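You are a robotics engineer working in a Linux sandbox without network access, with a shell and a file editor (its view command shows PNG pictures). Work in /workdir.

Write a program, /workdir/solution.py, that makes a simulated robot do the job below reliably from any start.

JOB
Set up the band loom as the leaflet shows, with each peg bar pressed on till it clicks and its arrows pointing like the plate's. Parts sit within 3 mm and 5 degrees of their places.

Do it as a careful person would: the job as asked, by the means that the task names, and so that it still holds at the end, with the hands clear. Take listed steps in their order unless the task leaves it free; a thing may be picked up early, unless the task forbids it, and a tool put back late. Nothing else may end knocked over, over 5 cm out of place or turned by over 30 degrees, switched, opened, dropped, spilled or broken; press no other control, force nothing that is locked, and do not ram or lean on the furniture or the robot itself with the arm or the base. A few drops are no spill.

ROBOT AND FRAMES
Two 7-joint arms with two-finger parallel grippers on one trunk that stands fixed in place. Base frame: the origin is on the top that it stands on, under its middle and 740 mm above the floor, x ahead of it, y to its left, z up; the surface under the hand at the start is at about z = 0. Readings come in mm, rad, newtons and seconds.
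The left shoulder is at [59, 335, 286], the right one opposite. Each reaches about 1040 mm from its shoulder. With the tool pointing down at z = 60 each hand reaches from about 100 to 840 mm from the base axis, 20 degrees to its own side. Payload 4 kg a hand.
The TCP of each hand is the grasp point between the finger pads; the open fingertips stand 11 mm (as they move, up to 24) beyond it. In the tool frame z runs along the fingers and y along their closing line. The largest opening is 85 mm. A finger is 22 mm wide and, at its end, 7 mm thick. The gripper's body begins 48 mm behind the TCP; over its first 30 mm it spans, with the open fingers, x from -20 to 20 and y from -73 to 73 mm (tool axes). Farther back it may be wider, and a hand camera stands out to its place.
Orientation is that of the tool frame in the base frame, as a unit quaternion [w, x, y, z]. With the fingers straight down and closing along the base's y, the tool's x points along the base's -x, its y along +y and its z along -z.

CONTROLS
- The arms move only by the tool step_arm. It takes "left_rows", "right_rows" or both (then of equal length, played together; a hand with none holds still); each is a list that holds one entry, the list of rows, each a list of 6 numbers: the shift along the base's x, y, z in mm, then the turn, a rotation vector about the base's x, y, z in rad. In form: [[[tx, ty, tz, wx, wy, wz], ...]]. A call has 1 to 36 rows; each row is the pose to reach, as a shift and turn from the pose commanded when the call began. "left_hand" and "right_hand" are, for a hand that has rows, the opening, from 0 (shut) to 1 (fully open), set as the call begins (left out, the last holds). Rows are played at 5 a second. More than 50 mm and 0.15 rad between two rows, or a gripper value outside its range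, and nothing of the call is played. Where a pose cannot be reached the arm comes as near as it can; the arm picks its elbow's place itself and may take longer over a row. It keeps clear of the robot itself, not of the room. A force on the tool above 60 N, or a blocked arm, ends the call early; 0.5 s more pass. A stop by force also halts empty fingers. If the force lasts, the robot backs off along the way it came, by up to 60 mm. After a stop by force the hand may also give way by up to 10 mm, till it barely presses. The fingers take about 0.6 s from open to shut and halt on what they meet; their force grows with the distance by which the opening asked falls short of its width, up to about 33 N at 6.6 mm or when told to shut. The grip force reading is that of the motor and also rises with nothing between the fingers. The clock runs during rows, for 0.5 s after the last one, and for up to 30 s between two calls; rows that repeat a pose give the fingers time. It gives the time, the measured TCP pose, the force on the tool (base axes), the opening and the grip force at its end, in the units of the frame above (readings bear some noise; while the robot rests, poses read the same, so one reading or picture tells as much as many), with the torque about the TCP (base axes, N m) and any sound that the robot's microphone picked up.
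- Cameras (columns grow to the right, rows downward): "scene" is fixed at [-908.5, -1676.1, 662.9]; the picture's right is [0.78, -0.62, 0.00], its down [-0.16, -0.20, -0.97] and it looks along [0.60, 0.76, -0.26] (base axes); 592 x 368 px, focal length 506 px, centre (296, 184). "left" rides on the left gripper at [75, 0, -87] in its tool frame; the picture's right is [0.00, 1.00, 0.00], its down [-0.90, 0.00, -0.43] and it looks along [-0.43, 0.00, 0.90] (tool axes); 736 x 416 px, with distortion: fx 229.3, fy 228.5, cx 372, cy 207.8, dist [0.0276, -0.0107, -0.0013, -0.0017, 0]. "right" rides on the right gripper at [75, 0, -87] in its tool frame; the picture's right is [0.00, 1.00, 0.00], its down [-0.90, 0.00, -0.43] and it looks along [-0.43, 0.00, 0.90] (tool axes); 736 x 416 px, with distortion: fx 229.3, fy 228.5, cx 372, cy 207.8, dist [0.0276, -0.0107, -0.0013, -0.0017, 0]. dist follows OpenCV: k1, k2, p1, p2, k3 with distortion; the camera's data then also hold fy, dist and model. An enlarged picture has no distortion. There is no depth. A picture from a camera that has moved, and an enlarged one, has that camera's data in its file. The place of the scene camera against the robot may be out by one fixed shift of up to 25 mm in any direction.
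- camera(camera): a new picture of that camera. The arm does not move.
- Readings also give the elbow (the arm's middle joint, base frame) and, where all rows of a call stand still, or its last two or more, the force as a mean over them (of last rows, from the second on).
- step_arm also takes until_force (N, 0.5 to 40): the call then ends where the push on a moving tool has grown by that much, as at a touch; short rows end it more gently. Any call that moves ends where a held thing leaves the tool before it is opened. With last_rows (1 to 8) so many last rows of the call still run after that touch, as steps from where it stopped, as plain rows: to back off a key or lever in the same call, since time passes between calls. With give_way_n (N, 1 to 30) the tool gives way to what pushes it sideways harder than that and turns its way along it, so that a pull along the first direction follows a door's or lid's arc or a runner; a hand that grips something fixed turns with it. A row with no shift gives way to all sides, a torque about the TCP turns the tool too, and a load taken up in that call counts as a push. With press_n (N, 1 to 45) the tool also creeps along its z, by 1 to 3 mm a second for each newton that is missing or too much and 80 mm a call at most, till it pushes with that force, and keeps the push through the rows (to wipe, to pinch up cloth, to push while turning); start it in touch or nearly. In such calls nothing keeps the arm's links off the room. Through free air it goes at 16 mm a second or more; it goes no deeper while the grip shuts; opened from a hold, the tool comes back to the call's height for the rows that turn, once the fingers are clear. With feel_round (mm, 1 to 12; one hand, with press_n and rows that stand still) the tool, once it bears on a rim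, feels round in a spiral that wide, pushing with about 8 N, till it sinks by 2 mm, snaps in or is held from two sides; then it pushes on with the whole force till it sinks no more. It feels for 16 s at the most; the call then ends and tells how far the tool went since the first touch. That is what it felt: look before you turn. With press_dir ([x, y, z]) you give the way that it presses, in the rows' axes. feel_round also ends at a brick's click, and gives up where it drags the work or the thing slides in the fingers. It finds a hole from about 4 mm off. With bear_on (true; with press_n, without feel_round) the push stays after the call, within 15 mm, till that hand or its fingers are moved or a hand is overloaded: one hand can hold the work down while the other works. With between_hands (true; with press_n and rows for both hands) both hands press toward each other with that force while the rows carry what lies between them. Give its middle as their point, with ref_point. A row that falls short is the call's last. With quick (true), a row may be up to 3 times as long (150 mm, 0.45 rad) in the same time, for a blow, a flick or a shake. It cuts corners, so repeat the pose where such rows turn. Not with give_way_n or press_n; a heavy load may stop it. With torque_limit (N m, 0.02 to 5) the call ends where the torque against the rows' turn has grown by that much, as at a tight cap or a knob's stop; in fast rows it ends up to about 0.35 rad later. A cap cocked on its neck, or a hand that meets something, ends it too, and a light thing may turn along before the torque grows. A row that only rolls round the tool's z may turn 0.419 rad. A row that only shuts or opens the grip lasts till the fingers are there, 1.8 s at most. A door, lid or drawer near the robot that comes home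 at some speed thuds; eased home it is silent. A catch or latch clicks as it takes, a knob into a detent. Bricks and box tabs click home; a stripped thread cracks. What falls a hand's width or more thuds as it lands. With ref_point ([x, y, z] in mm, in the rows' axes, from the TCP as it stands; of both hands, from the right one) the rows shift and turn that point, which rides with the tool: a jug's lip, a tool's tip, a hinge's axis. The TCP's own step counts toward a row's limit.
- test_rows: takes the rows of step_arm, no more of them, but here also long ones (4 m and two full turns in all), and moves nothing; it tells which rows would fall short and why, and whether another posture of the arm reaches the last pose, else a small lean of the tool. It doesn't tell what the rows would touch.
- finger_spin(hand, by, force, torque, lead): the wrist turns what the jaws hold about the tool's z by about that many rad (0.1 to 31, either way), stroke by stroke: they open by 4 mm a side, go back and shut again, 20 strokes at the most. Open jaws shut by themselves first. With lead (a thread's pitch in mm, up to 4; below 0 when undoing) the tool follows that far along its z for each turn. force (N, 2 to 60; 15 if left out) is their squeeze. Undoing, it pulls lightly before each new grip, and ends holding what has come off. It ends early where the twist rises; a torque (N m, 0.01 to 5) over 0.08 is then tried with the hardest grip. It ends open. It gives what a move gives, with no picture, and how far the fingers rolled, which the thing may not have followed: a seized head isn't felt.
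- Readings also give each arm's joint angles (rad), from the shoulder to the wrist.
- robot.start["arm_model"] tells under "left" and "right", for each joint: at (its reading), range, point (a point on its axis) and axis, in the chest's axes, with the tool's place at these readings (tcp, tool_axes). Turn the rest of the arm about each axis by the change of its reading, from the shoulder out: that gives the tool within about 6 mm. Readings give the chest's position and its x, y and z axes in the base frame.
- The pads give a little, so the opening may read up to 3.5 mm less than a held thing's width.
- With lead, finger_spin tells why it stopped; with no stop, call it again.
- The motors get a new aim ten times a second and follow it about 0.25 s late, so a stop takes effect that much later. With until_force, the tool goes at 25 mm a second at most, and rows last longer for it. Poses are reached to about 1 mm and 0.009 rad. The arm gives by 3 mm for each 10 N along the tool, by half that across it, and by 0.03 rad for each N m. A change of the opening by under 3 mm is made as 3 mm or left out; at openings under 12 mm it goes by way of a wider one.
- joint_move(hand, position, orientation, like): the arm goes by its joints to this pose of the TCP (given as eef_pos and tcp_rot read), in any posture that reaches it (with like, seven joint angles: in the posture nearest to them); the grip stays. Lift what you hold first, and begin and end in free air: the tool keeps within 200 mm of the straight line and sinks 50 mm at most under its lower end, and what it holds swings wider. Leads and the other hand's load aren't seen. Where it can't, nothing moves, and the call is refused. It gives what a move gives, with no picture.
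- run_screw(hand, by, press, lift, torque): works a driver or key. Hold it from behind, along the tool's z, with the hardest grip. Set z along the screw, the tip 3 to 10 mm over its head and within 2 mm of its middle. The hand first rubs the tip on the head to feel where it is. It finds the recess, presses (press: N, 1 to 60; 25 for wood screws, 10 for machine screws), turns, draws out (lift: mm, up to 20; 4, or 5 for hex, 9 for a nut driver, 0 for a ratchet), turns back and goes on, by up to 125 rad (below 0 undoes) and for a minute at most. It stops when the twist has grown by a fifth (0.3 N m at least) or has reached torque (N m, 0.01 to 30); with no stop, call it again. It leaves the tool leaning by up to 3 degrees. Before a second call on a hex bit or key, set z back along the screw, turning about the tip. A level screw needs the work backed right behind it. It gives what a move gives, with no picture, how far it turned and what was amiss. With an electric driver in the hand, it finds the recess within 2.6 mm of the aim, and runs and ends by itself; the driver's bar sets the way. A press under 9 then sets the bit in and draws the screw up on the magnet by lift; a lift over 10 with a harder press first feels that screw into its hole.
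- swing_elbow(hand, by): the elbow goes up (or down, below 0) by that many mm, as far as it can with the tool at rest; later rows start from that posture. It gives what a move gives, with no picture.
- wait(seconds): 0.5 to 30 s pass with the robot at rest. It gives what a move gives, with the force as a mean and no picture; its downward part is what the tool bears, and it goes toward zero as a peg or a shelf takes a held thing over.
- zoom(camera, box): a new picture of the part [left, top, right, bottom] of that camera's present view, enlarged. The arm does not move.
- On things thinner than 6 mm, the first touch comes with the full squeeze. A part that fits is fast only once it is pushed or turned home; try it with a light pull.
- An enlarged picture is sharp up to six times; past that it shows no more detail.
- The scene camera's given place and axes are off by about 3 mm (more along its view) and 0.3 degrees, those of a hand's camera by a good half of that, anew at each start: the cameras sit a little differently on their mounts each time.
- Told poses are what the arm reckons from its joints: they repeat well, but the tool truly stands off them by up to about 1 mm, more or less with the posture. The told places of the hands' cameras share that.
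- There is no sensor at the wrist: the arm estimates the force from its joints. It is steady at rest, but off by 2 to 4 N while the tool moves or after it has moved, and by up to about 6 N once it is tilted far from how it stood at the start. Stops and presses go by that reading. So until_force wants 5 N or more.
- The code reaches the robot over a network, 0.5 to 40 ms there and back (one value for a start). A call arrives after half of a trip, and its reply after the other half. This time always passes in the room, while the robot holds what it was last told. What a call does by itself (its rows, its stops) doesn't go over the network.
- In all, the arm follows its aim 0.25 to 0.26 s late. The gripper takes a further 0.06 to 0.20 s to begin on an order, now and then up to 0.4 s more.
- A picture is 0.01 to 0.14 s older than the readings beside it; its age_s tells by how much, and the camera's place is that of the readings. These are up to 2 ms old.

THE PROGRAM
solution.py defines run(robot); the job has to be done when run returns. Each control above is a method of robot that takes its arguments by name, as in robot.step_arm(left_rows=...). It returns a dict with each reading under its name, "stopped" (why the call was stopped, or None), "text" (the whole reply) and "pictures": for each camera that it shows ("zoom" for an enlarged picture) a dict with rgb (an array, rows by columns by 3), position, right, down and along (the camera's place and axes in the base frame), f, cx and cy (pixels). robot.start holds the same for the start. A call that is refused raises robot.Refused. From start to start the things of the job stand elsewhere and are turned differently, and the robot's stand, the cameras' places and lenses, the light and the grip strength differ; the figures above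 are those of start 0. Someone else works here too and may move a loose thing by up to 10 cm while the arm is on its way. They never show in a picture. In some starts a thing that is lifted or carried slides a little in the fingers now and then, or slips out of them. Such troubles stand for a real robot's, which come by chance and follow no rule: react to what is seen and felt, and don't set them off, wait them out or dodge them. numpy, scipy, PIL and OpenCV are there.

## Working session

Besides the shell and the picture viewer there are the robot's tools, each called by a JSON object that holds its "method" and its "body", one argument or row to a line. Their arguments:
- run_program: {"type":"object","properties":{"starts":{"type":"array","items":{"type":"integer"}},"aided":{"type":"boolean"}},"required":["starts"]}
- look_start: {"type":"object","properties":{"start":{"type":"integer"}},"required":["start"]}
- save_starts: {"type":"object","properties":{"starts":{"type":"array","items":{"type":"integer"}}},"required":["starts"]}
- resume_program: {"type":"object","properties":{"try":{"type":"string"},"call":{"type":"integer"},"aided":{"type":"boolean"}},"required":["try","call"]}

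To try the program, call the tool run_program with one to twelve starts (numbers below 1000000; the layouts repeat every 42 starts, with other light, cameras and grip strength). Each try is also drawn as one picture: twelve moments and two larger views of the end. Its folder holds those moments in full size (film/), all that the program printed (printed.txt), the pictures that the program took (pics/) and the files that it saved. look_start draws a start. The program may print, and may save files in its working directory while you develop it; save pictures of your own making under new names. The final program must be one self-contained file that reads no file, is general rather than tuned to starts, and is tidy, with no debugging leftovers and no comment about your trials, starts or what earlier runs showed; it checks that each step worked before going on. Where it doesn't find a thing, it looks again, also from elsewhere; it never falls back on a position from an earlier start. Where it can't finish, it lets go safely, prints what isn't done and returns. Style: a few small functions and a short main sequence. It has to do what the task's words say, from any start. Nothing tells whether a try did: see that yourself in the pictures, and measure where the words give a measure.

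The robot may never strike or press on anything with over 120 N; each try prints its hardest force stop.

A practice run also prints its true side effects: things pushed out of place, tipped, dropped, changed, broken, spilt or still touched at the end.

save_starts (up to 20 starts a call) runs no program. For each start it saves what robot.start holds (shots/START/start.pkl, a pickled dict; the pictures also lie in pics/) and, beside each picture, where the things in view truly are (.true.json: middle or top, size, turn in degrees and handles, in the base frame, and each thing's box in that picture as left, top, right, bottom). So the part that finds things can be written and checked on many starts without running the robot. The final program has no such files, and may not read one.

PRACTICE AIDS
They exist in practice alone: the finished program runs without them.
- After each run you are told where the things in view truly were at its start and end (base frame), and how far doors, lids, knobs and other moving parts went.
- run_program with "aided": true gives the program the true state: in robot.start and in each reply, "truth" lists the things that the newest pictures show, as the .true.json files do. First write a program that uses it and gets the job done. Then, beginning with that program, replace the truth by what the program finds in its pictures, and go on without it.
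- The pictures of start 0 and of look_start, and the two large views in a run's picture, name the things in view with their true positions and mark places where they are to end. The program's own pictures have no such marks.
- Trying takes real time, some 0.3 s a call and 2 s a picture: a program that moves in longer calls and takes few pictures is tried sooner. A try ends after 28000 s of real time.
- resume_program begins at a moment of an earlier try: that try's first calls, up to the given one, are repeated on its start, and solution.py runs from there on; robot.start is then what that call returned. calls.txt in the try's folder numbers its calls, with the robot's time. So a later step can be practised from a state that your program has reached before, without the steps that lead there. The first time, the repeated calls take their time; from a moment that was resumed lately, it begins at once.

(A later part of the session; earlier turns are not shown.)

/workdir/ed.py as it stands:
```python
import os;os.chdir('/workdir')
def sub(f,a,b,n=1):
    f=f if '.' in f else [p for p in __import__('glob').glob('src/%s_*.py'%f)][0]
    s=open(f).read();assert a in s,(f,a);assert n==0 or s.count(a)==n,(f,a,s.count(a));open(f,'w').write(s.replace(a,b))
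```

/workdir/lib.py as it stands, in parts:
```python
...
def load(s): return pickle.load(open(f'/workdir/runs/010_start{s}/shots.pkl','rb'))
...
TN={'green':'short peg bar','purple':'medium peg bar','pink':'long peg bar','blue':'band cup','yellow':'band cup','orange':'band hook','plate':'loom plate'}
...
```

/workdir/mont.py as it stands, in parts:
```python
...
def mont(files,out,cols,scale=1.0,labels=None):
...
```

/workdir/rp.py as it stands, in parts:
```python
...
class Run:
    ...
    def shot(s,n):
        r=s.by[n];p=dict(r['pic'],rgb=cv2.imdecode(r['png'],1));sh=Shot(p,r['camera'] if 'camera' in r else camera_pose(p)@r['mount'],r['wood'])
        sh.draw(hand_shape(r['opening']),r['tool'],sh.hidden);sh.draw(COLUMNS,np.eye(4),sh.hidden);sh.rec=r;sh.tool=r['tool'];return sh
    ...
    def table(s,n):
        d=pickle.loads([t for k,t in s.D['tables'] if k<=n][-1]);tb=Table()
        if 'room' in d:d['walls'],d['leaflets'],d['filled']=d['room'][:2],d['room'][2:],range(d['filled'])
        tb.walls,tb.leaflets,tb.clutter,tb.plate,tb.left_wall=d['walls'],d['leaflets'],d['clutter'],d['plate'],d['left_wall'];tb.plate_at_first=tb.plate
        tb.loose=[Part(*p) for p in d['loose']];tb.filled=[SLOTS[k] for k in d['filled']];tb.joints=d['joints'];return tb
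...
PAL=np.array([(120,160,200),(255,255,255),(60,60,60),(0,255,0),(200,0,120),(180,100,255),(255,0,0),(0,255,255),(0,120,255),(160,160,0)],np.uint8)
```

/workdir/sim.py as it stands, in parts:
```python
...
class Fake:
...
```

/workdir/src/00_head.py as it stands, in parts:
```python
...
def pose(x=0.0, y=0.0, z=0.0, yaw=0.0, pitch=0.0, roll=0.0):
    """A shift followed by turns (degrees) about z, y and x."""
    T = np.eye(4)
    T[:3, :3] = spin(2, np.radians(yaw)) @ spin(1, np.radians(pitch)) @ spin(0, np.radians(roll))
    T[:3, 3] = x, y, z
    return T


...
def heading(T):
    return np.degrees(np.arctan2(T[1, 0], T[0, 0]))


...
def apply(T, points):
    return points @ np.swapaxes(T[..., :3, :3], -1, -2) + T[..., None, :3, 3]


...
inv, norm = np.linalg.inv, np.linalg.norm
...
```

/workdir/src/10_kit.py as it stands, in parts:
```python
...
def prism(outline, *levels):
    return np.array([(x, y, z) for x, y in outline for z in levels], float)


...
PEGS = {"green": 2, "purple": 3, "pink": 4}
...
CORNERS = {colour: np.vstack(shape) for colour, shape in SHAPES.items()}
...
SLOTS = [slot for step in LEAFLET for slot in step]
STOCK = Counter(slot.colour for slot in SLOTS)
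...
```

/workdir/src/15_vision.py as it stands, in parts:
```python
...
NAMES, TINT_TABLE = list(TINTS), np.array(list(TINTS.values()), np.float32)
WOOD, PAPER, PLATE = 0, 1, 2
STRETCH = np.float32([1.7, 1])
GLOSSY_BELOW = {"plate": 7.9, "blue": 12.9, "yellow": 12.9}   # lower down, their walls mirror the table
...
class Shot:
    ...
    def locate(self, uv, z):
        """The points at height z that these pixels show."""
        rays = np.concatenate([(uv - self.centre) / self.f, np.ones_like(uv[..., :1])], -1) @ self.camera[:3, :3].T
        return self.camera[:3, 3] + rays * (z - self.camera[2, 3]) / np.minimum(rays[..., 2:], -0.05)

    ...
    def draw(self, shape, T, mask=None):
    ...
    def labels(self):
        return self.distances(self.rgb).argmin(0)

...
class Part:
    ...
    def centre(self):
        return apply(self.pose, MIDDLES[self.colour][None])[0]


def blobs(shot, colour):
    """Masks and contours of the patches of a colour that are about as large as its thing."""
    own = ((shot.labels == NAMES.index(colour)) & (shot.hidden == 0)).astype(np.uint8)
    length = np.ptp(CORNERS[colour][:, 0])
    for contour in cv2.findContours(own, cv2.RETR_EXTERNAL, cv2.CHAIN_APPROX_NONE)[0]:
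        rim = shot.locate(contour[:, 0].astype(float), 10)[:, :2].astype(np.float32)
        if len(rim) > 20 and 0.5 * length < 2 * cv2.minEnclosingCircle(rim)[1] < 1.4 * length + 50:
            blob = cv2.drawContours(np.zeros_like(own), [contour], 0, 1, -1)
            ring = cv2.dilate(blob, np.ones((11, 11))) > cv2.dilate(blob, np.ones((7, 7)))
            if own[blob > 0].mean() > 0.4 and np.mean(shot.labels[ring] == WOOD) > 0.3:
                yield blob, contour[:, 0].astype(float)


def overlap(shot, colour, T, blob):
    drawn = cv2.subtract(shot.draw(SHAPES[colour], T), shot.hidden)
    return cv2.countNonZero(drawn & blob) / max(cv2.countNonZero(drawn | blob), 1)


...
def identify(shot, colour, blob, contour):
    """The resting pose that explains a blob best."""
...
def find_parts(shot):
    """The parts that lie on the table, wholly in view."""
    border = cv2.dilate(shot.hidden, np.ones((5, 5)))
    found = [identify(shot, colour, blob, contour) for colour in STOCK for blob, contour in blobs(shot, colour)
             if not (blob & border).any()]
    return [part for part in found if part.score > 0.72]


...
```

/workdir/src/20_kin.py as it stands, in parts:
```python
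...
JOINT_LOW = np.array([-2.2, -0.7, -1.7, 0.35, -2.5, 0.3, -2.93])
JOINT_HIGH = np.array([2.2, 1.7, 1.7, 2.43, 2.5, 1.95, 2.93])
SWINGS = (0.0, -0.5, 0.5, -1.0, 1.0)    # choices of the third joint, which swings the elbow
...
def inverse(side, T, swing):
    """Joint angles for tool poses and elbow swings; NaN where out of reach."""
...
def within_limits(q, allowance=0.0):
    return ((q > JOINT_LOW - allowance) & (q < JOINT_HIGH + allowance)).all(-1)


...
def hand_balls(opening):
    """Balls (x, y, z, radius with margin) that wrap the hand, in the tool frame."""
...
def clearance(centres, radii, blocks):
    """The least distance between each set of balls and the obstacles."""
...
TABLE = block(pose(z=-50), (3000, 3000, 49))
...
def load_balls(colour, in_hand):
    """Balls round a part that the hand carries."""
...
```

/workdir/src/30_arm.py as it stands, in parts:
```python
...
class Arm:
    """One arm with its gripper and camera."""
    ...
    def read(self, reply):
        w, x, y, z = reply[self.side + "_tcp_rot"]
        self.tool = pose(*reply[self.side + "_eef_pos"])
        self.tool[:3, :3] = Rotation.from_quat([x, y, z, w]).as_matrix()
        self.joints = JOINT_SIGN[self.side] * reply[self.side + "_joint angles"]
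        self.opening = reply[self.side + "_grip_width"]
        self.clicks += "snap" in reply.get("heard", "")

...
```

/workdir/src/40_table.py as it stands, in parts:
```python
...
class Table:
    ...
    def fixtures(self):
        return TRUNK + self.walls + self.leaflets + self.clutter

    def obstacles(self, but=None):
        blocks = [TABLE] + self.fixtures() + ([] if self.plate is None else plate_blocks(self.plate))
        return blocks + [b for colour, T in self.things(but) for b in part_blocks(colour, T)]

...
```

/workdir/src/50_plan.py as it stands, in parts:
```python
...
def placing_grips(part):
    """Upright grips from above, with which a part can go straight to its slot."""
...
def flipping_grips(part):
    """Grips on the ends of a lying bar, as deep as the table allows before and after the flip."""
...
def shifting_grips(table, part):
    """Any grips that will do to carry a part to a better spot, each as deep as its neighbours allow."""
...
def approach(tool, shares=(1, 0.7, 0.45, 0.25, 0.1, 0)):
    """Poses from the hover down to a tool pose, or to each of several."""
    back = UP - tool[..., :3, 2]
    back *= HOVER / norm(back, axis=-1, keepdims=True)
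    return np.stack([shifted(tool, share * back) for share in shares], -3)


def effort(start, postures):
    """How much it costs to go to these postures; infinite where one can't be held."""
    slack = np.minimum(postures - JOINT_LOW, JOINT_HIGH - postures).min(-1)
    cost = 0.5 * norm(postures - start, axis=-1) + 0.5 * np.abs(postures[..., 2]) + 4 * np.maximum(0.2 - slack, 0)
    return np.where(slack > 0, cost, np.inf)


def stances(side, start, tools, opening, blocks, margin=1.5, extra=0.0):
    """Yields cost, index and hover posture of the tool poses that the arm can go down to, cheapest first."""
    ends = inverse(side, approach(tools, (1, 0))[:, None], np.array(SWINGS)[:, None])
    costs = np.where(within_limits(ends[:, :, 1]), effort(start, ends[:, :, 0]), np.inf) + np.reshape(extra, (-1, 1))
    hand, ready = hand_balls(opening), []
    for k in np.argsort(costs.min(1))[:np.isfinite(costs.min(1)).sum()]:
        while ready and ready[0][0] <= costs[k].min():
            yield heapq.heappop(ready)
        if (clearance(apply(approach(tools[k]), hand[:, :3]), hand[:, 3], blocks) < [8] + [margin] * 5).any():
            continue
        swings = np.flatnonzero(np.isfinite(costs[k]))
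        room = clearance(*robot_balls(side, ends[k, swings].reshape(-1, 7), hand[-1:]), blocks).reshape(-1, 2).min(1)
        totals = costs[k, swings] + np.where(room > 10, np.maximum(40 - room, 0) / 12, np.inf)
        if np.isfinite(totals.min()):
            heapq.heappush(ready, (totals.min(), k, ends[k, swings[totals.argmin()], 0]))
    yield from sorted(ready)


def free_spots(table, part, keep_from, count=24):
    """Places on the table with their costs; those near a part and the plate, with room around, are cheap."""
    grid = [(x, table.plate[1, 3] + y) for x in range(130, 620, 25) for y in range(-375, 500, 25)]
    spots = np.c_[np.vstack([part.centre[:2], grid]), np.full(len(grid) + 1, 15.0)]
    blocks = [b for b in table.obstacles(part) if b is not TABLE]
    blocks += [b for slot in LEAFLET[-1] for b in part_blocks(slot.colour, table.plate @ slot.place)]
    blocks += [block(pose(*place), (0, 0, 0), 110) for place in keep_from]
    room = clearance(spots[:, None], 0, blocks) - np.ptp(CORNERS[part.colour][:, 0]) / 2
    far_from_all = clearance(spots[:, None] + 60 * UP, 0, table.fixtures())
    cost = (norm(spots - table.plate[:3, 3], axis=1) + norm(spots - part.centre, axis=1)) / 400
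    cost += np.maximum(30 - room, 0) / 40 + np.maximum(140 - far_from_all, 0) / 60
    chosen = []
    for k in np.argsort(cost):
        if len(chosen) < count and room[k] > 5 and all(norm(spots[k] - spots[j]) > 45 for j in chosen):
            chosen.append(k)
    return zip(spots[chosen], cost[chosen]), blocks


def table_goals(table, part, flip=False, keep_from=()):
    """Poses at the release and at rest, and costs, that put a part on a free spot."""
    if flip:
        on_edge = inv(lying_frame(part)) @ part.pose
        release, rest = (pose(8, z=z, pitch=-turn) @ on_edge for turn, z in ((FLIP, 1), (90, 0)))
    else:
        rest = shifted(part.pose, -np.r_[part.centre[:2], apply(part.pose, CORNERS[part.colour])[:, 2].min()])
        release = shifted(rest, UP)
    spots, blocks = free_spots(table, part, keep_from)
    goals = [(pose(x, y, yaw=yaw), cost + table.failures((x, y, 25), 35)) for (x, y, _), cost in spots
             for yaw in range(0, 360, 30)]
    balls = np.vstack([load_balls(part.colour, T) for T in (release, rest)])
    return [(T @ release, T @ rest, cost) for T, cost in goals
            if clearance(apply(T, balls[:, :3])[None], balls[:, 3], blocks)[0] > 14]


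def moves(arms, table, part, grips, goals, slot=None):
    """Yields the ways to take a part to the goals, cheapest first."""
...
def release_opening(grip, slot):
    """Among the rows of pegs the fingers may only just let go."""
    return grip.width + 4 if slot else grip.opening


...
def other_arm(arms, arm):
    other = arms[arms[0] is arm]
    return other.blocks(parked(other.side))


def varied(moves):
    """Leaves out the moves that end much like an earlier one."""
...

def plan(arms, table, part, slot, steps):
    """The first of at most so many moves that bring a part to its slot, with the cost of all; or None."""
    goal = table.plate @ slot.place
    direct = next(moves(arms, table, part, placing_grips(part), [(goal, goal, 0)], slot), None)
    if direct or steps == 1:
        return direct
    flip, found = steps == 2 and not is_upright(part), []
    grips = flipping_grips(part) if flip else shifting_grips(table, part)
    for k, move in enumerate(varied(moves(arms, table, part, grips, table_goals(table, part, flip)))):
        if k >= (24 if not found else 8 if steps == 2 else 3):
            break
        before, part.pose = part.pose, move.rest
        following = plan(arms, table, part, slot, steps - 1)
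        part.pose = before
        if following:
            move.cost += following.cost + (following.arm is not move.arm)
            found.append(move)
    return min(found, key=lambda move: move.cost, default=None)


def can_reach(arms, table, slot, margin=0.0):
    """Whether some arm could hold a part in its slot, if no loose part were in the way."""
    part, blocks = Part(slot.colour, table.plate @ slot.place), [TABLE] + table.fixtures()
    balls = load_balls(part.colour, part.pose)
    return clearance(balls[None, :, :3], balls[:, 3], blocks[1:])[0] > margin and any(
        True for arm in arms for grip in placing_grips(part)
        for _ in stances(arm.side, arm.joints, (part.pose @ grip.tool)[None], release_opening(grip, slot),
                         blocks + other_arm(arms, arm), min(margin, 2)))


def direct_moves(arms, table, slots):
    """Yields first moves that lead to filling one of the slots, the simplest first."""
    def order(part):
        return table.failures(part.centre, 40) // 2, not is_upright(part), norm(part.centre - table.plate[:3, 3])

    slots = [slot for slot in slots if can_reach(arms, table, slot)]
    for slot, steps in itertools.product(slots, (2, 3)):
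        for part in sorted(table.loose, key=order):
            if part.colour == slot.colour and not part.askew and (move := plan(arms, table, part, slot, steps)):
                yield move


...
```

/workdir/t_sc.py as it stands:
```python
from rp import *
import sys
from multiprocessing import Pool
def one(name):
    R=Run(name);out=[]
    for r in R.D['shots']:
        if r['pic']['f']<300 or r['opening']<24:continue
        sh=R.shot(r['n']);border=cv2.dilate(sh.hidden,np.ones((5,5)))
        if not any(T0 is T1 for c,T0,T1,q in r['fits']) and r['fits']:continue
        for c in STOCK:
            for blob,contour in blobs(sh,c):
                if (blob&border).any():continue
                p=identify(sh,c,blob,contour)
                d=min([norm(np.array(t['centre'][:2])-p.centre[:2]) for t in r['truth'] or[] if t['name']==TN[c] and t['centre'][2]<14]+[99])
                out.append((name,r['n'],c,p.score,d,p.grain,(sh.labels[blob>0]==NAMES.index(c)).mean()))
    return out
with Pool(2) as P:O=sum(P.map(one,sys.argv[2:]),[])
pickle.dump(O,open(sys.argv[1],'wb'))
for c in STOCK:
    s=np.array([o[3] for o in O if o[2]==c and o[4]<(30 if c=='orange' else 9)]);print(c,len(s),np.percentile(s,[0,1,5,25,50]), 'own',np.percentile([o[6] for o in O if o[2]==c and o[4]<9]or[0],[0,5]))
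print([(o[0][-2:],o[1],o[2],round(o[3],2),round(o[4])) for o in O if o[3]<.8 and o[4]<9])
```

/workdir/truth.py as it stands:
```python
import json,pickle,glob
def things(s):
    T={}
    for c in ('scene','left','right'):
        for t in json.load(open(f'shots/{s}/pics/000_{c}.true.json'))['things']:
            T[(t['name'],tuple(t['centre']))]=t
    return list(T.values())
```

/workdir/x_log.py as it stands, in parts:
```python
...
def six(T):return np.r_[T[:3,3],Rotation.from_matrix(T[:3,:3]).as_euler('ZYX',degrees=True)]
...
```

```bash
cd /workdir && python3 - <<'E'
from ed import *
sub('15','''    own = ((shot.labels == NAMES.index(colour)) & (shot.hidden == 0)).astype(np.uint8)
    length = np.ptp(CORNERS[colour][:, 0])
    for contour in cv2.findContours(own, cv2.RETR_EXTERNAL, cv2.CHAIN_APPROX_NONE)[0]:''','''    own, length = shot.labels == NAMES.index(colour), np.ptp(CORNERS[colour][:, 0])
    alike = ((own | (shot.labels == NAMES.index(IN_SHADE.get(colour, colour)))) & (shot.hidden == 0)).astype(np.uint8)
    for contour in cv2.findContours(alike, cv2.RETR_EXTERNAL, cv2.CHAIN_APPROX_NONE)[0]:''')
sub('15','cv2.drawContours(np.zeros_like(own), [contour]','cv2.drawContours(np.zeros_like(alike), [contour]')
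sub('15','STRETCH = ','IN_SHADE = {"purple": "pink"}       # lit only by the table, the one looks like the other\nSTRETCH = ')
E
python3 t_sc.py v/new.pkl 018_start6 018_start7 018_start11 018_start17; python3 - <<'E'
import os;os.chdir('/workdir')
from rp import *
O=pickle.load(open('v/new.pkl','rb'))
B=sorted([o for o in O if o[2]=='blue' and o[4]<9],key=lambda o:o[6])[:2]+sorted([o for o in O if o[2]=='purple' and o[4]<9],key=lambda o:o[3])[:2]
print(B,[o for o in O if o[4]>9 and o[2]!='orange'])
ims=[]
for o in B:
    sh=Run(o[0]).shot(o[1]);ims+=[sh.rgb[...,::-1].astype(np.uint8),PAL[sh.labels]]
mont(ims,'v/a.png',2,.8,list(range(8)))
E
```

```text
green 55 [0.91 0.91 0.91 0.93 0.94] own [0.94 0.95]
pink 47 [0.87 0.89 0.91 0.94 0.95] own [0.91 0.93]
purple 111 [0.88 0.89 0.92 0.93 0.95] own [0.68 0.81]
orange 15 [0.87 0.88 0.91 0.94 0.95] own [0. 0.]
blue 16 [0.88 0.88 0.89 0.9  0.93] own [0.52 0.53]
yellow 14 [0.93 0.94 0.94 0.94 0.95] own [0.8  0.86]
[]
[('018_start7', 619, 'blue', 0.9013689312133322, np.float64(0.468591459408099), np.float64(0.35013073108476833), np.float64(0.5186162692053916)), ('018_start7', 635, 'blue', 0.9192744739577733, np.float64(0.6042049588629078), np.float64(0.32080611069398585), np.float64(0.5363215439087973)), ('018_start11', 236, 'purple', 0.8810059292578205, np.float64(0.6871692441197589), np.float64(0.410050300269291), np.float64(0.6822928753771177)), ('018_start17', 236, 'purple', 0.8885921404044258, np.float64(1.0125031940921783), np.float64(0.6282162727567986), np.float64(0.7082797082797083))] [('018_start6', 3, 'green', 0.9476911976911977, 99, np.float64(0.544998119321219), np.float64(0.9958970533383066)), ('018_start6', 4, 'green', 0.949934554973822, 99, np.float64(0.5627043368572322), np.float64(0.9877342419080068)), ('018_start6',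 5, 'pink', 0.9213578500707214, np.float64(90.65505554107449), np.float64(0.6146636301723952), np.float64(0.9961078275911778)), ('018_start6', 6, 'green', 0.9451143451143451, 99, np.float64(0.5876905223741118), np.float64(0.9961256995264743)), ('018_start6', 12, 'green', np.float64(0.007495762058868854), 99, np.float64(0.6388197778005874), np.float64(1.0)), ('018_start6', 12, 'green', np.float64(0.009453308198078072), 99, np.float64(0.6415478686079235), np.float64(1.0)), ('018_start6', 12, 'blue', np.float64(0.0032725654805812166), 99, np.float64(0.5232539603530383), np.float64(1.0)), ('018_start6', 14, 'pink', np.float64(0.2630480352592971), 99, np.float64(0.5503125306241295), np.float64(0.9950840879689521)), ('018_start6', 14, 'blue', np.float64(0.0038784419073203485), 99, np.float64(0.5649825116661255), np.float64(1.0)), ('018_start6', 15, 'green', np.float64(0.46841259724271606), 99, np.float64(0.5377009606166634), np.float64(0.8867410161090459)), ('018_start6', 15, 'pink', np.float64(0.2565091162466613), 99, np.float64(0.5619100129308732), np.float64(0.9968186638388123)), ('018_start6', 18, 'pink', np.float64(0.26131291952211416), 99, np.float64(0.5566158941012033), np.float64(0.9939105109875562)), ('018_start6', 18, 'blue', np.float64(0.00432432907432468), 99, np.float64(0.5858179401416832), np.float64(1.0)), ('018_start6', 19, 'green', np.float64(0.39764893098226434), 99, np.float64(0.5047224827737259), np.float64(0.886796584190935)), ('018_start6', 19, 'pink', np.float64(0.2535140981833378), 99, np.float64(0.5268333124186703), np.float64(0.9988293139779911)), ('018_start6', 19, 'yellow', np.float64(0.21294093519278098), 99, np.float64(0.5774352789840227), np.float64(1.0)), ('018_start6', 20, 'pink', np.float64(0.2701330007092719), 99, np.float64(0.5690675172527896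), np.float64(0.9933073061907418)), ('018_start6', 25, 'pink', np.float64(0.4201616519127222), 99, np.float64(0.5968078040467), np.float64(0.9697723359479625)), ('018_start6', 27, 'pink', np.float64(0.40340935463488264), 99, np.float64(0.5678066235510911), np.float64(0.9782683093771389)), ('018_start6', 66, 'pink', 0.9519850827441535, np.float64(91.2460461229616), np.float64(0.3384206320662957), np.float64(0.9533816425120772)), ('018_start6', 77, 'pink', 0.9702519585009528, np.float64(91.45809135038009), np.float64(0.3396203646947875), np.float64(0.9401792463016952)), ('018_start6', 281, 'green', 0.9142407553107789, 99, np.float64(0.7480478684324046), np.float64(0.9399141630901288)), ('018_start6', 452, 'pink', np.float64(0.028386514148103552), np.float64(62.40182155251345), np.float64(0.4267545744028989), np.float64(0.9565217391304348)), ('018_start6', 493, 'green', 0.9104504504504505, 99, np.float64(0.35334752507608885), np.float64(1.0)), ('018_start6', 504, 'green', 0.9420032310177706, 99, np.float64(0.341237075517795), np.float64(0.9637792584999145)), ('018_start6', 515, 'green', 0.9512092534174553, 99, np.float64(0.35045553890354386), np.float64(0.9652961980548187)), ('018_start7', 3, 'green', 0.9252525252525252, 99, np.float64(0.5417245053311499), np.float64(0.9942321557317952)), ('018_start7', 6, 'green', 0.9317207593386405, 99, np.float64(0.5136518384605115), np.float64(0.9908854166666666)), ('018_start7', 8, 'green', 0.9259848786311182, 99, np.float64(0.5877802441904729), np.float64(0.9910903691132796)), ('018_start7', 12, 'green', np.float64(0.5673287647406685), 99, np.float64(0.5861723449052074), np.float64(0.5092687950566427)), ('018_start7', 12, 'pink', np.float64(0.39493996086033), 99, np.float64(0.5241367597387587), np.float64(0.95869918699187)), ('018_start7',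 13, 'pink', np.float64(0.22426413331256811), 99, np.float64(0.5325991522251561), np.float64(0.9986297615785147)), ('018_start7', 13, 'blue', np.float64(0.003620273531777956), 99, np.float64(0.6120002992381952), np.float64(1.0)), ('018_start7', 13, 'blue', np.float64(0.006407047752527781), 99, np.float64(0.5627263566866129), np.float64(1.0)), ('018_start7', 14, 'green', np.float64(0.5909089474265692), 99, np.float64(0.6261497640647399), np.float64(0.5175718849840255)), ('018_start7', 14, 'pink', np.float64(0.39025637644659517), 99, np.float64(0.5570282075150556), np.float64(0.9693726937269372)), ('018_start7', 14, 'blue', np.float64(0.19131919044135576), 99, np.float64(0.5327702114952806), np.float64(1.0)), ('018_start7', 15, 'pink', np.float64(0.22504345743285015), 99, np.float64(0.5359349146584254), np.float64(0.9977753058954394)), ('018_start7', 16, 'pink', np.float64(0.21224979677080372), 99, np.float64(0.5736171958624389), np.float64(1.0)), ('018_start7', 16, 'yellow', np.float64(0.037987901984220265), 99, np.float64(0.5900929850065039), np.float64(1.0)), ('018_start7', 17, 'pink', np.float64(0.2257081387624798), 99, np.float64(0.53230155908415), np.float64(0.9978112175102599)), ('018_start7', 18, 'pink', np.float64(0.21391836734693875), 99, np.float64(0.6853068139500657), np.float64(1.0)), ('018_start7', 19, 'green', np.float64(0.5967773120350439), 99, np.float64(0.6531735850671868), np.float64(0.5119617224880383)), ('018_start7', 19, 'green', np.float64(0.01269163763066202), 99, np.float64(0.5411855331146056), np.float64(1.0)), ('018_start7', 19, 'pink', np.float64(0.38466698950004125), 99, np.float64(0.5834322251445542), np.float64(0.9703355155482815)), ('018_start7', 19, 'blue', np.float64(0.19191648822269805), 99, np.float64(0.5594904688054282), np.float64(1.0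)), ('018_start7', 20, 'green', np.float64(0.014708691499522445), 99, np.float64(0.5602491745977982), np.float64(1.0)), ('018_start7', 20, 'pink', np.float64(0.37927844013909584), 99, np.float64(0.6028944981401039), np.float64(0.9726596675415573)), ('018_start7', 20, 'blue', np.float64(0.19167539765691968), 99, np.float64(0.578256590657142), np.float64(1.0)), ('018_start7', 20, 'blue', np.float64(0.0055451739329505385), 99, np.float64(0.5007181290774477), np.float64(1.0)), ('018_start7', 25, 'pink', np.float64(0.271584803857882), 99, np.float64(0.5722600646801752), np.float64(0.9954140814674939)), ('018_start7', 26, 'pink', np.float64(0.28568606896551724), 99, np.float64(0.5285477165311632), np.float64(0.9980101702409905)), ('018_start7', 26, 'yellow', np.float64(0.20990547459629774), 99, np.float64(0.5877365490460433), np.float64(1.0)), ('018_start7', 28, 'pink', np.float64(0.2769713555920453), 99, np.float64(0.5914421349158278), np.float64(0.994848311390956)), ('018_start7', 34, 'green', 0.9149560117302052, 99, np.float64(0.5378884247823172), np.float64(0.972585272553395)), ('018_start7', 37, 'green', 0.931637519872814, 99, np.float64(0.6495580012611428), np.float64(0.9514725568942436)), ('018_start7', 38, 'green', 0.9266247379454927, 99, np.float64(0.6583489522957524), np.float64(0.9994425863991081)), ('018_start7', 38, 'pink', 0.9509074291682987, 99, np.float64(0.7141020192872777), np.float64(0.970580404685836)), ('018_start7', 100, 'green', 0.9331124456409194, 99, np.float64(0.3137592653953664), np.float64(1.0)), ('018_start7', 111, 'green', 0.9268331732308678, 99, np.float64(0.33217613186243006), np.float64(0.9519493844049247)), ('018_start7', 122, 'green', 0.9617794486215538, 99, np.float64(0.35008167867914874), np.float64(0.9587740125188863)), ('018_start7', 200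, 'green', 0.8721264367816092, 99, np.float64(0.6194177050075246), np.float64(0.9149632052330335)), ('018_start7', 300, 'green', 0.9101158784841842, 99, np.float64(0.4622386154654541), np.float64(0.9146593255333793)), ('018_start7', 300, 'pink', 0.9546896607825592, 99, np.float64(0.32734040079250265), np.float64(0.9395191902150991)), ('018_start7', 311, 'pink', 0.9674438143247217, 99, np.float64(0.3386073315762143), np.float64(0.9527299766305503)), ('018_start7', 516, 'green', 0.9369369369369369, 99, np.float64(0.33283073825360765), np.float64(0.9828580583146428)), ('018_start7', 529, 'green', 0.928345626975764, 99, np.float64(0.5355595412461835), np.float64(0.9814057270360729)), ('018_start7', 532, 'green', 0.9503477276403041, 99, np.float64(0.34083463481106796), np.float64(0.9663379802788167)), ('018_start7', 543, 'green', 0.9433264887063655, 99, np.float64(0.34816355289639056), np.float64(0.9639051967819091)), ('018_start7', 615, 'green', np.float64(0.6702265678887538), 99, np.float64(0.9935494521857144), np.float64(0.9985141158989599)), ('018_start7', 615, 'pink', np.float64(0.485170521325126), 99, np.float64(0.8739359501798856), np.float64(0.9623243933588761)), ('018_start7', 615, 'blue', np.float64(0.00202020202020202), 99, np.float64(0.783549403487155), np.float64(1.0)), ('018_start7', 616, 'blue', np.float64(0.0021045190059274565), 99, np.float64(0.8561693380851877), np.float64(1.0)), ('018_start7', 616, 'yellow', np.float64(0.22978393065079572), 99, np.float64(0.6547996882164101), np.float64(1.0)), ('018_start11', 3, 'green', 0.9385034013605442, 99, np.float64(0.7248153581802258), np.float64(0.9586444572085009)), ('018_start11', 4, 'pink', 0.9396841832772457, np.float64(90.67670534850974), np.float64(0.7123371991643587), np.float64(0.9994778067885117)), ('018_start11',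 5, 'pink', 0.9477891988905205, np.float64(90.69608734711933), np.float64(0.558100868752724), np.float64(0.9998352824905288)), ('018_start11', 8, 'pink', 0.9279187817258884, np.float64(90.69937671236153), np.float64(0.6948365388474956), np.float64(0.9994882292732856)), ('018_start11', 15, 'pink', np.float64(0.2964488128189196), 99, np.float64(0.5752911254142961), np.float64(0.9850078905839033)), ('018_start11', 16, 'pink', np.float64(0.3141862589233902), 99, np.float64(0.5345466127154936), np.float64(0.97149302707137)), ('018_start11', 16, 'yellow', np.float64(0.21012096774193548), 99, np.float64(0.597053380195357), np.float64(1.0)), ('018_start11', 20, 'pink', np.float64(0.2842266129787433), 99, np.float64(0.5734830881232841), np.float64(0.9896770778189519)), ('018_start11', 21, 'pink', np.float64(0.29418065594768866), 99, np.float64(0.5866752266496416), np.float64(0.983013698630137)), ('018_start11', 22, 'pink', np.float64(0.28197897214192524), 99, np.float64(0.555137163240978), np.float64(0.98779296875)), ('018_start11', 23, 'pink', np.float64(0.3134826398741649), 99, np.float64(0.5006257539321513), np.float64(0.9734278122232064)), ('018_start11', 23, 'yellow', np.float64(0.2144253393665158), 99, np.float64(0.5584495886194436), np.float64(1.0)), ('018_start11', 38, 'green', 0.9603825136612022, 99, np.float64(0.5345089361626736), np.float64(0.9620520028109627)), ('018_start11', 41, 'green', 0.9527048914804017, 99, np.float64(0.3319131018271369), np.float64(0.9525745257452575)), ('018_start11', 56, 'green', 0.9429219039769214, 99, np.float64(0.35079296814546096), np.float64(0.9656969170646982)), ('018_start11', 119, 'green', 0.9466248037676609, 99, np.float64(0.3349092027100365), np.float64(0.9607519788918206)), ('018_start11', 130, 'green', 0.9511092851273624, 99, np.float64(0.34733268053039895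), np.float64(0.964923606627932)), ('018_start11', 236, 'pink', np.float64(0.018528821892993465), np.float64(77.46318455971999), np.float64(0.442876571899982), np.float64(0.9847328244274809)), ('018_start11', 296, 'pink', 0.939857209374515, np.float64(92.65241800260712), np.float64(0.3443937534446352), np.float64(0.9556992337164751)), ('018_start11', 307, 'pink', 0.9772437260740111, 99, np.float64(0.33944111529934595), np.float64(0.9507140556211747)), ('018_start17', 5, 'pink', 0.9289843104872006, 99, np.float64(0.5113586270469221), np.float64(1.0)), ('018_start17', 6, 'pink', np.float64(0.011115490737091052), 99, np.float64(0.5235563494366041), np.float64(1.0)), ('018_start17', 10, 'green', np.float64(0.5659060502452802), 99, np.float64(0.582045928319627), np.float64(0.9519519519519519)), ('018_start17', 10, 'pink', np.float64(0.39909941951300065), 99, np.float64(0.5207395421070278), np.float64(0.9604833442194644)), ('018_start17', 11, 'green', np.float64(0.555031228313671), 99, np.float64(0.6242482860599459), np.float64(0.9029765311963366)), ('018_start17', 11, 'pink', np.float64(0.37544009273045964), 99, np.float64(0.5566869606762982), np.float64(0.9668174962292609)), ('018_start17', 11, 'blue', np.float64(0.020455696202531643), 99, np.float64(0.5202906883031458), np.float64(0.9917695473251029)), ('018_start17', 12, 'pink', np.float64(0.22025146903417314), 99, np.float64(0.6404051732034584), np.float64(1.0)), ('018_start17', 12, 'yellow', np.float64(0.23417627219656229), 99, np.float64(0.6454719508770919), np.float64(1.0)), ('018_start17', 13, 'pink', np.float64(0.21452342818831943), 99, np.float64(0.5182288807564676), np.float64(0.9997326203208556)), ('018_start17', 14, 'pink', np.float64(0.212853617164953), 99, np.float64(0.5225741405920337), np.float64(1.0)), ('018_start17',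 15, 'green', np.float64(0.015656866819657517), 99, np.float64(0.5302872304647847), np.float64(1.0)), ('018_start17', 15, 'pink', np.float64(0.36364648840670155), 99, np.float64(0.5874911654651701), np.float64(0.9795654979565498)), ('018_start17', 15, 'blue', np.float64(0.006286233468034715), 99, np.float64(0.5235461036029226), np.float64(0.9914529914529915)), ('018_start17', 15, 'blue', np.float64(0.01981376487407657), 99, np.float64(0.5485109240156797), np.float64(0.9942418426103646)), ('018_start17', 19, 'green', np.float64(0.01038800705467372), 99, np.float64(0.6337454253348201), np.float64(1.0)), ('018_start17', 22, 'pink', np.float64(0.2696347012822483), 99, np.float64(0.556222050422682), np.float64(0.9968008531058384)), ('018_start17', 23, 'pink', np.float64(0.2919353034920457), 99, np.float64(0.5374929271893466), np.float64(0.9904296044236495)), ('018_start17', 25, 'pink', np.float64(0.12830967071664356), 99, np.float64(0.7930675676639977), np.float64(0.9103448275862069)), ('018_start17', 26, 'pink', np.float64(0.27361685906678873), 99, np.float64(0.5620328694772949), np.float64(0.994299674267101)), ('018_start17', 27, 'pink', np.float64(0.11390895451491066), 99, np.float64(0.629272500619752), np.float64(0.866079295154185)), ('018_start17', 32, 'green', 0.9245682058512513, 99, np.float64(0.5824259096439288), np.float64(0.9444035346097202)), ('018_start17', 35, 'green', 0.9348516949152542, 99, np.float64(0.6722464595832307), np.float64(0.9632744603308102)), ('018_start17', 35, 'pink', np.float64(0.014532377527447665), np.float64(96.59031124487001), np.float64(0.5879002467347847), np.float64(1.0)), ('018_start17', 201, 'green', 0.9287081339712918, 99, np.float64(0.5868291721753884), np.float64(0.9905236907730673)), ('018_start17', 236, 'green', 0.867601246105919, 99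, np.float64(0.740639684075134), np.float64(0.9757630161579892)), ('018_start17', 236, 'pink', 0.9464888191447627, 99, np.float64(0.32805909302162917), np.float64(0.9467407286391113)), ('018_start17', 247, 'pink', 0.9665966386554622, 99, np.float64(0.33710152154789397), np.float64(0.9438226431338786)), ('018_start17', 338, 'green', 0.9242473821989529, 99, np.float64(0.40898154883491816), np.float64(0.9854615519355404)), ('018_start17', 494, 'green', 0.9258357676079195, 99, np.float64(0.33393729712168146), np.float64(0.9546326993543884)), ('018_start17', 507, 'green', 0.9469884488448845, 99, np.float64(0.34900899074636865), np.float64(0.966017316017316)), ('018_start17', 525, 'green', 0.926207906295754, 99, np.float64(0.32526358192808025), np.float64(0.9995257666772052)), ('018_start17', 537, 'green', 0.9347913322632424, 99, np.float64(0.35963163138439297), np.float64(1.0)), ('018_start17', 548, 'green', 0.9524008350730689, 99, np.float64(0.3496845039843436), np.float64(0.9681013764474546))]
```

View /workdir/v/a.png

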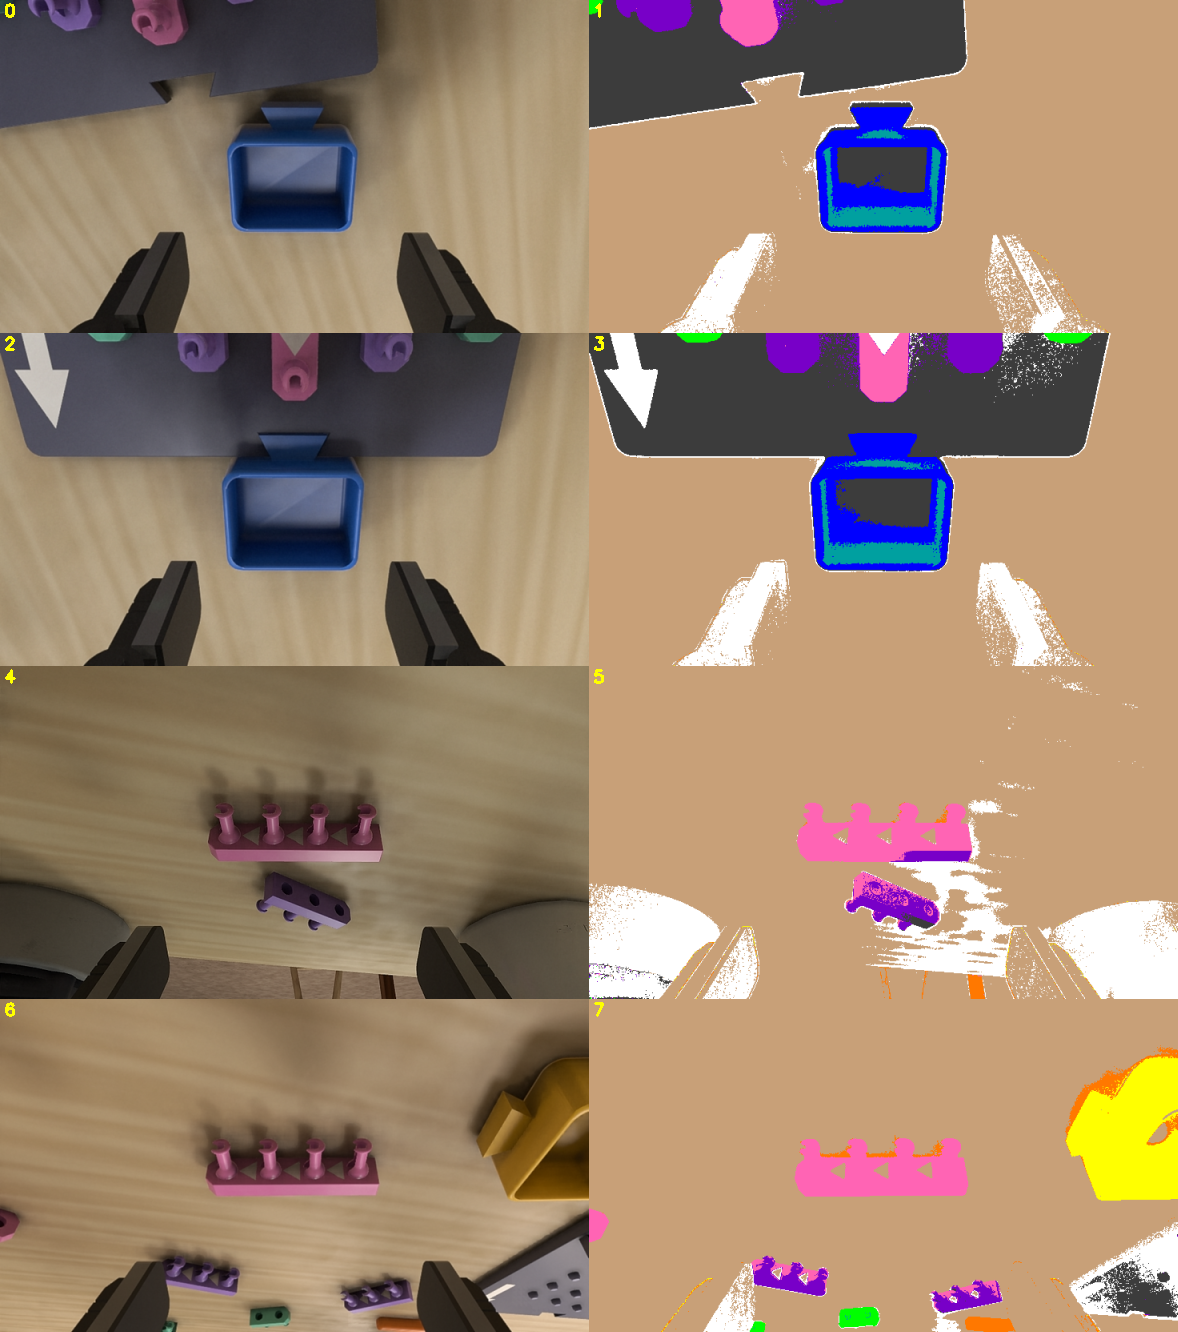

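```bash
cd /workdir && python3 - <<'E'
from ed import *
s=open('src/15_vision.py').read()
i=s.index('def blobs(');j=s.index('def overlap(')
s=s[:i]+'''def blobs(shot, colour, also=None):
    """Masks and contours of the patches of a colour that are about as large as its thing."""
    own, length = shot.labels == NAMES.index(colour), np.ptp(CORNERS[colour][:, 0])
    patch = ((own | (shot.labels == NAMES.index(also or colour))) & (shot.hidden == 0)).astype(np.uint8)
    for contour in cv2.findContours(patch, cv2.RETR_EXTERNAL, cv2.CHAIN_APPROX_NONE)[0]:
        rim = shot.locate(contour[:, 0].astype(float), 10)[:, :2].astype(np.float32)
        if len(rim) > 20 and 0.5 * length < 2 * cv2.minEnclosingCircle(rim)[1] < 1.4 * length + 50:
            blob = cv2.drawContours(np.zeros_like(patch), [contour], 0, 1, -1)
            ring = cv2.dilate(blob, np.ones((11, 11))) > cv2.dilate(blob, np.ones((7, 7)))
            if own[blob > 0].mean() > 0.3 and np.mean(np.isin(shot.labels[ring], (WOOD, PAPER))) > 0.3:
                yield blob, contour[:, 0].astype(float)


'''+s[j:]
open('src/15_vision.py','w').write(s)
sub('15','np.mean(np.isin(shot.labels[ring], (WOOD, PAPER))) > 0.3','np.mean(shot.labels[ring] == WOOD) > 0.3')
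sub('15','IN_SHADE = {"purple": "pink"}       # lit only by the table, the one looks like the other\n','LOOK_ALIKE = {"purple": "pink", "pink": "purple"}     # in shade or gloss\n')
sub('15','''    found = [identify(shot, colour, blob, contour) for colour in STOCK for blob, contour in blobs(shot, colour)
             if not (blob & border).any()]
    return [part for part in found if part.score > 0.72]''','''    found = [identify(shot, colour, blob, contour) for colour in STOCK for also in {None, LOOK_ALIKE.get(colour)}
             for blob, contour in blobs(shot, colour, also) if not (blob & border).any()]
    found.sort(key=lambda part: -part.score)
    return [part for k, part in enumerate(found)
            if part.score > 0.72 and all(norm(part.centre - better.centre) > 14 for better in found[:k])]''')
E
cat > t_nose.py <<'E'
from rp import *
import sys
from multiprocessing import Pool
def arrows(sh,c,T):
    # white share in the arrow's wide end minus its tip end
    white=np.isin(sh.labels,(WOOD,PAPER));v=[]
    xs=20*np.arange(PEGS[c]-1)-10*(PEGS[c]-2)
    return [np.mean([white[sh.draw([prism([(x-4*s,4),(x-4*s,-4),(x+4*s,0)],9)],T)>0].mean() for x in xs]) for s in(1,-1)]
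def one(name):
    R=Run(name);out=[]
    for r in R.D['shots']:
        up=[(c,T1) for c,T0,T1,q in r['fits'] if T0 is T1 and c in PEGS and T1[2,2]>.9 and norm(T1[:2,3]-r['tool'][:2,3])<15 and r['tool'][2,3]<110 and r['opening']<40]
        if not up:continue
        sh=R.shot(r['n']);c,T=up[0]
        best=max(((overlap(sh,c,T,b),b) for b,_ in blobs(sh,c,LOOK_ALIKE.get(c))),key=lambda a:a[0])
        m=best[0]-overlap(sh,c,T@pose(yaw=180),best[1])
        t=[t for t in r['truth'] or[] if t['name']==TN[c] and norm(np.array(t['centre'][:2])-T[:2,3])<9]
        e=abs((t[0]['yaw']-heading(T)+180)%360-180) if t else -1
        out.append((name,r['n'],c,m,e))
    return out
with Pool(2) as P:O=sum(P.map(one,sys.argv[1:]),[])
for c in PEGS:
    m=np.array([o[3] for o in O if o[2]==c]);print(c,len(m),np.percentile(m*100,[0,5,25,50,100]),'wrong',sum(o[4]>90 for o in O if o[2]==c))
print([(o[0],o[1],o[2],round(100*o[3],2)) for o in sorted(O,key=lambda o:o[3])[:4]])
E
python3 t_nose.py $(cd runs; ls -d 017_* 018_*)
```

```text
green 37 [2.53 2.64 3.11 3.44 4.22] wrong 0
purple 55 [1.89 2.06 2.34 2.57 3.45] wrong 0
pink 32 [1.57 1.75 1.88 2.12 2.6 ] wrong 0
[('017_start4', 377, 'pink', 1.57), ('018_start7', 311, 'pink', 1.72), ('017_start3', 284, 'pink', 1.78), ('017_start2', 463, 'pink', 1.79)]
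```

```bash
cd /workdir && cat > t2.py <<'E'
from sim import *
R=Run('018_start17');tb=R.table(9999);rob=Fake();arms=[Arm(rob,'left'),Arm(rob,'right')]
print(len(tb.filled),[(p.colour,p.centre[:2].round()) for p in tb.loose])
last=[s for s in SLOTS[:15] if s not in tb.filled];print([(s.colour,s.place[:2,3]) for s in last])
for p in list(tb.loose):
    if p.colour in PEGS and p.centre[1]<700:
        tb.loose.remove(p);tb.filled.append([s for s in last if s.colour==p.colour][0])
slot=[s for s in SLOTS[:15] if s not in tb.filled][0];part=[p for p in tb.loose if p.colour=='pink'][0]
print(can_reach(arms,tb,slot),six(part.pose))
print('flip grips',[(a.side,len(list(stances(a.side,a.joints,(part.pose@g.tool)[None],g.opening,np.array(tb.obstacles(part)+other_arm(arms,a)))))) for a in arms[:1] for g in flipping_grips(part)])
G=table_goals(tb,part);print(len(G),sorted({tuple(Part('pink',g[1]).centre[:2].round()) for g in G}))
for k,m in enumerate(varied(moves(arms,tb,part,shifting_grips(tb,part),G))):
    if k>30:break
    b,part.pose=part.pose,m.rest
    fl=[a.side[0] for a in arms for g in flipping_grips(part) for _ in stances(a.side,a.joints,(part.pose@g.tool)[None],g.opening,np.array(tb.obstacles(part)+other_arm(arms,a)))]
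    M=list(itertools.islice(varied(moves(arms,tb,part,flipping_grips(part),table_goals(tb,part,True))),30))
    print(k,six(m.rest).round()[[0,1,3]],'%.1f'%m.cost,''.join(fl),len(M),plan(arms,tb,part,slot,2) is not None)
    part.pose=b
E
python3 t2.py 2>&1 | cut -c1-260
```

```text
13 [('pink', array([286., 737.])), ('yellow', array([411., 454.])), ('orange', array([134., 371.])), ('blue', array([354.,  -6.])), ('green', array([255., 124.]))]
[('pink', array([  0., -51.])), ('green', array([ 60., -51.]))]
True [ 296.75  730.39    8.   -120.08   -0.     90.  ]
flip grips [('left', 1), ('left', 1), ('left', 0), ('left', 0), ('left', 0), ('left', 0), ('left', 0), ('left', 0)]
288 [(np.float64(155.0), np.float64(524.0)), (np.float64(180.0), np.float64(649.0)), (np.float64(205.0), np.float64(499.0)), (np.float64(205.0), np.float64(549.0)), (np.float64(205.0), np.float64(599.0)), (np.float64(230.0), np.float64(649.0)), (np.float64(230
0 [ 291.  693. -120.] 2.4 llll 30 False
1 [ 341.  693. -120.] 2.5 llll 30 False
2 [ 291.  643. -120.] 2.5 llllllll 30 False
3 [ 341.  643. -120.] 2.5 llllllll 30 False
4 [ 241.  693. -120.] 2.6 llll 30 False
5 [ 316.  593. -120.] 2.6 llllllll 30 False
6 [ 241.  643. -120.] 2.6 llllllll 30 False
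7 [ 361.  588. -150.] 2.6 llllll 30 False
8 [ 386.  638. -150.] 2.6 llll 30 False
9 [ 266.  593. -120.] 2.6 llllllll 30 False
10 [ 391.  693. -120.] 2.7 llll 30 False
11 [ 361.  538. -150.] 2.7 llllllll 30 False
12 [ 311.  538. -150.] 2.7 llllllll 30 False
13 [ 411.  588. -150.] 2.7 llllll 30 False
14 [ 191.  643. -120.] 2.8 llllllll 30 False
15 [330. 636. 180.] 2.8 llll 30 False
16 [305. 586. 180.] 2.8 llllll 30 False
17 [280. 636. 180.] 2.9 llll 30 False
18 [330. 686. 180.] 2.9 ll 30 False
19 [368. 599. -90.] 2.9 llllllll 30 False
20 [280. 686. 180.] 2.9 ll 30 False
21 [318. 549. -90.] 2.9 ll 30 False
22 [393. 649. -90.] 2.9 llllllll 30 False
23 [291. 706. -60.] 2.9 llllll 30 False
24 [255. 586. 180.] 2.9 llllll 30 False
25 [368. 549. -90.] 2.9 llll 30 False
26 [241. 706. -60.] 2.9 llllll 30 False
27 [291. 656. -60.] 2.9 llll 30 False
28 [380. 686. 180.] 2.9 ll 30 False
29 [241. 656. -60.] 3.0 llll 30 False
30 [230. 636. 180.] 3.0 llll 30 False
```

```bash
cd /workdir && for s in 0 1 2 3 4 5; do tail -1 runs/017_start$s/printed.txt; done; grep '^survey\|^==.*green' runs/017_start2/log.txt | cut -c1-200; python3 - <<'E'
from ed import *
sub('50','''def free_spots(table, part, keep_from, count=24):''','''def free_spots(table, part, keep_from):''')
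sub('50','''        if len(chosen) < count and room[k] > 5 and all(norm(spots[k] - spots[j]) > 45 for j in chosen):''','''        if room[k] > 5 and (norm(spots[chosen] - spots[k], axis=1) > (45 if len(chosen) < 24 else 70)).all():''')
sub('50','''def plan(arms, table, part, slot, steps):''','''def placings(arms, table, slot, margin=0.0):
    """Yields the arms and grips that could hold a part in its slot, if no loose part were in the way."""
    part, blocks = Part(slot.colour, table.plate @ slot.place), [TABLE] + table.fixtures()
    for arm, grip in itertools.product(arms, placing_grips(part)):
        if any(stances(arm.side, arm.joints, (part.pose @ grip.tool)[None], release_opening(grip, slot),
                       blocks + other_arm(arms, arm), min(margin, 2))):
            yield arm, grip


def can_reach(arms, table, slot, margin=0.0):
    balls = load_balls(slot.colour, table.plate @ slot.place)
    room = clearance(balls[None, :, :3], balls[:, 3], table.fixtures())[0]
    return room > margin and any(placings(arms, table, slot, margin))


def handy_goals(arms, table, slot, goals):
    """The goals from which an arm could take a part on to its slot."""
    rests = np.reshape([rest for _, rest, _ in goals], (-1, 4, 4))
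    handy = [np.isfinite(hover_costs(arm.side, arm.joints, rests @ grip.tool)[1]).any(1)
             for arm, grip in placings(arms, table, slot)]
    return [goal for goal, *ways in zip(goals, *handy) if any(ways)]


def plan(arms, table, part, slot, steps):''')
s=open('src/50_plan.py').read()
i=s.rindex('def can_reach(');j=s.index('def direct_moves(')
open('src/50_plan.py','w').write(s[:i]+s[j:])
sub('50','''    for k, move in enumerate(varied(moves(arms, table, part, grips, table_goals(table, part, flip)))):''','''    goals = table_goals(table, part, flip)
    goals = handy_goals(arms, table, slot, goals) if steps == 2 else goals
    for k, move in enumerate(varied(moves(arms, table, part, grips, goals))):''')
s=open('src/50_plan.py').read()
i=s.index('def effort(');j=s.index('    hand, ready = hand_balls(opening), []')
s=s[:i]+'''def hover_costs(side, start, tools):
    """For each tool pose and elbow swing: the postures above it and at it, and the cost of going there."""
    ends = inverse(side, approach(tools, (1, 0))[:, None], np.array(SWINGS)[:, None])
    hover = ends[:, :, 0]
    slack = np.minimum(hover - JOINT_LOW, JOINT_HIGH - hover).min(-1)
    cost = 0.5 * norm(hover - start, axis=-1) + 0.5 * np.abs(hover[..., 2]) + 4 * np.maximum(0.2 - slack, 0)
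    return ends, np.where(within_limits(ends).all(-1), cost, np.inf)


def stances(side, start, tools, opening, blocks, margin=1.5, extra=0.0):
    """Yields cost, index and hover posture of the tool poses that the arm can go down to, cheapest first."""
    ends, costs = hover_costs(side, start, tools)
    costs = costs + np.reshape(extra, (-1, 1))
'''+s[j:]
open('src/50_plan.py','w').write(s)
sub('50','''    balls = np.vstack([load_balls(part.colour, T) for T in (release, rest)])
    return [(T @ release, T @ rest, cost) for T, cost in goals
            if clearance(apply(T, balls[:, :3])[None], balls[:, 3], blocks)[0] > 14]''','''    balls = np.vstack([load_balls(part.colour, T) for T in (release, rest)])
    rooms = clearance(apply(np.reshape([T for T, _ in goals], (-1, 4, 4)), balls[:, :3]), balls[:, 3], blocks)
    return [(T @ release, T @ rest, cost) for (T, cost), room in zip(goals, rooms) if room > 14]''')
E
time python3 sim.py 17 12
```

```text
EXC NotImplementedError()
EXC Refused('row 1 steps farther than a row can; nothing moved')
EXC NotImplementedError()
survey (array([273.76,  98.94,  -0.  , -89.89,  -0.  ,   0.  ]), {}, 22, np.float64(645.0)) cpu5.6
== FLIP green right [ 87. 130.   8. 138.   0.  90.] -> [130. 149.   0. -60.   0.   0.] tool [  99.  143.   27. -132.  -30. -180.] cost4.9 filled 0 cpu6
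== SEAT green right [130. 149.   0. -60.   0.   0.] -> [351. 159.   8. -90.  -0.   0.] tool [130. 149.  28. 120.  -0. 180.] cost1.1 filled 0 cpu7
== FLIP green left [384. -97.   8. 142.  -0.  90.] -> [ 280. -176.    0.  -90.   -0.    0.] tool [ 394.  -84.   27. -128.  -30. -180.] cost5.0 filled 2 cpu9
== SEAT green left [ 295. -219.   -0. -116.   -0.    0.] -> [351.  39.   8. -90.   0.   0.] tool [ 295. -219.   28. -116.   -0. -180.] cost1.4 filled 2 cpu10
== FLIP green left [ 354. -185.    8.   -2.   -0.   90.] -> [ 205. -129.    0.  -90.   -0.    0.] tool [ 353. -200.   27.  -92.   10.  180.] cost4.8 filled 7 cpu18
== SEAT green left [ 205. -129.    0.  -90.   -0.    0.] -> [284.  96.   8. -90.   0.   0.] tool [ 205. -129.   28.  -90.   -0. -180.] cost1.7 filled 7 cpu18
== FLIP green right [ 319. -259.    8.   38.    0.   90.] -> [ 305. -128.   -0. -150.   -0.   -0.] tool [ 329. -271.   27.  128.  -20.  180.] cost5.2 filled 11 cpu28
== SEAT green right [ 305. -128.   -0. -150.   -0.   -0.] -> [219. 157.   8. -90.   0.   0.] tool [ 305. -128.   28.   30.    0. -180.] cost1.4 filled 11 cpu28
== SEAT green right [ 301.  -51.   -0. -131.   -0.   -0.] -> [219. 157.   8. -90.   0.   0.] tool [ 301.  -51.   28.   49.    0. -180.] cost0.9 filled 11 cpu29
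17 ok w845 l1 t582 jm13 cpu11 ...........S.SD<slide True [ -24.  -18. -350.]>DD  
12 ok w845 l1 t573 jm0 cpu9 ...........<slide True [ -6. -12.  -0.]>..DD  
real	0m12.439s
user	0m21.566s
sys	0m0.342s
```

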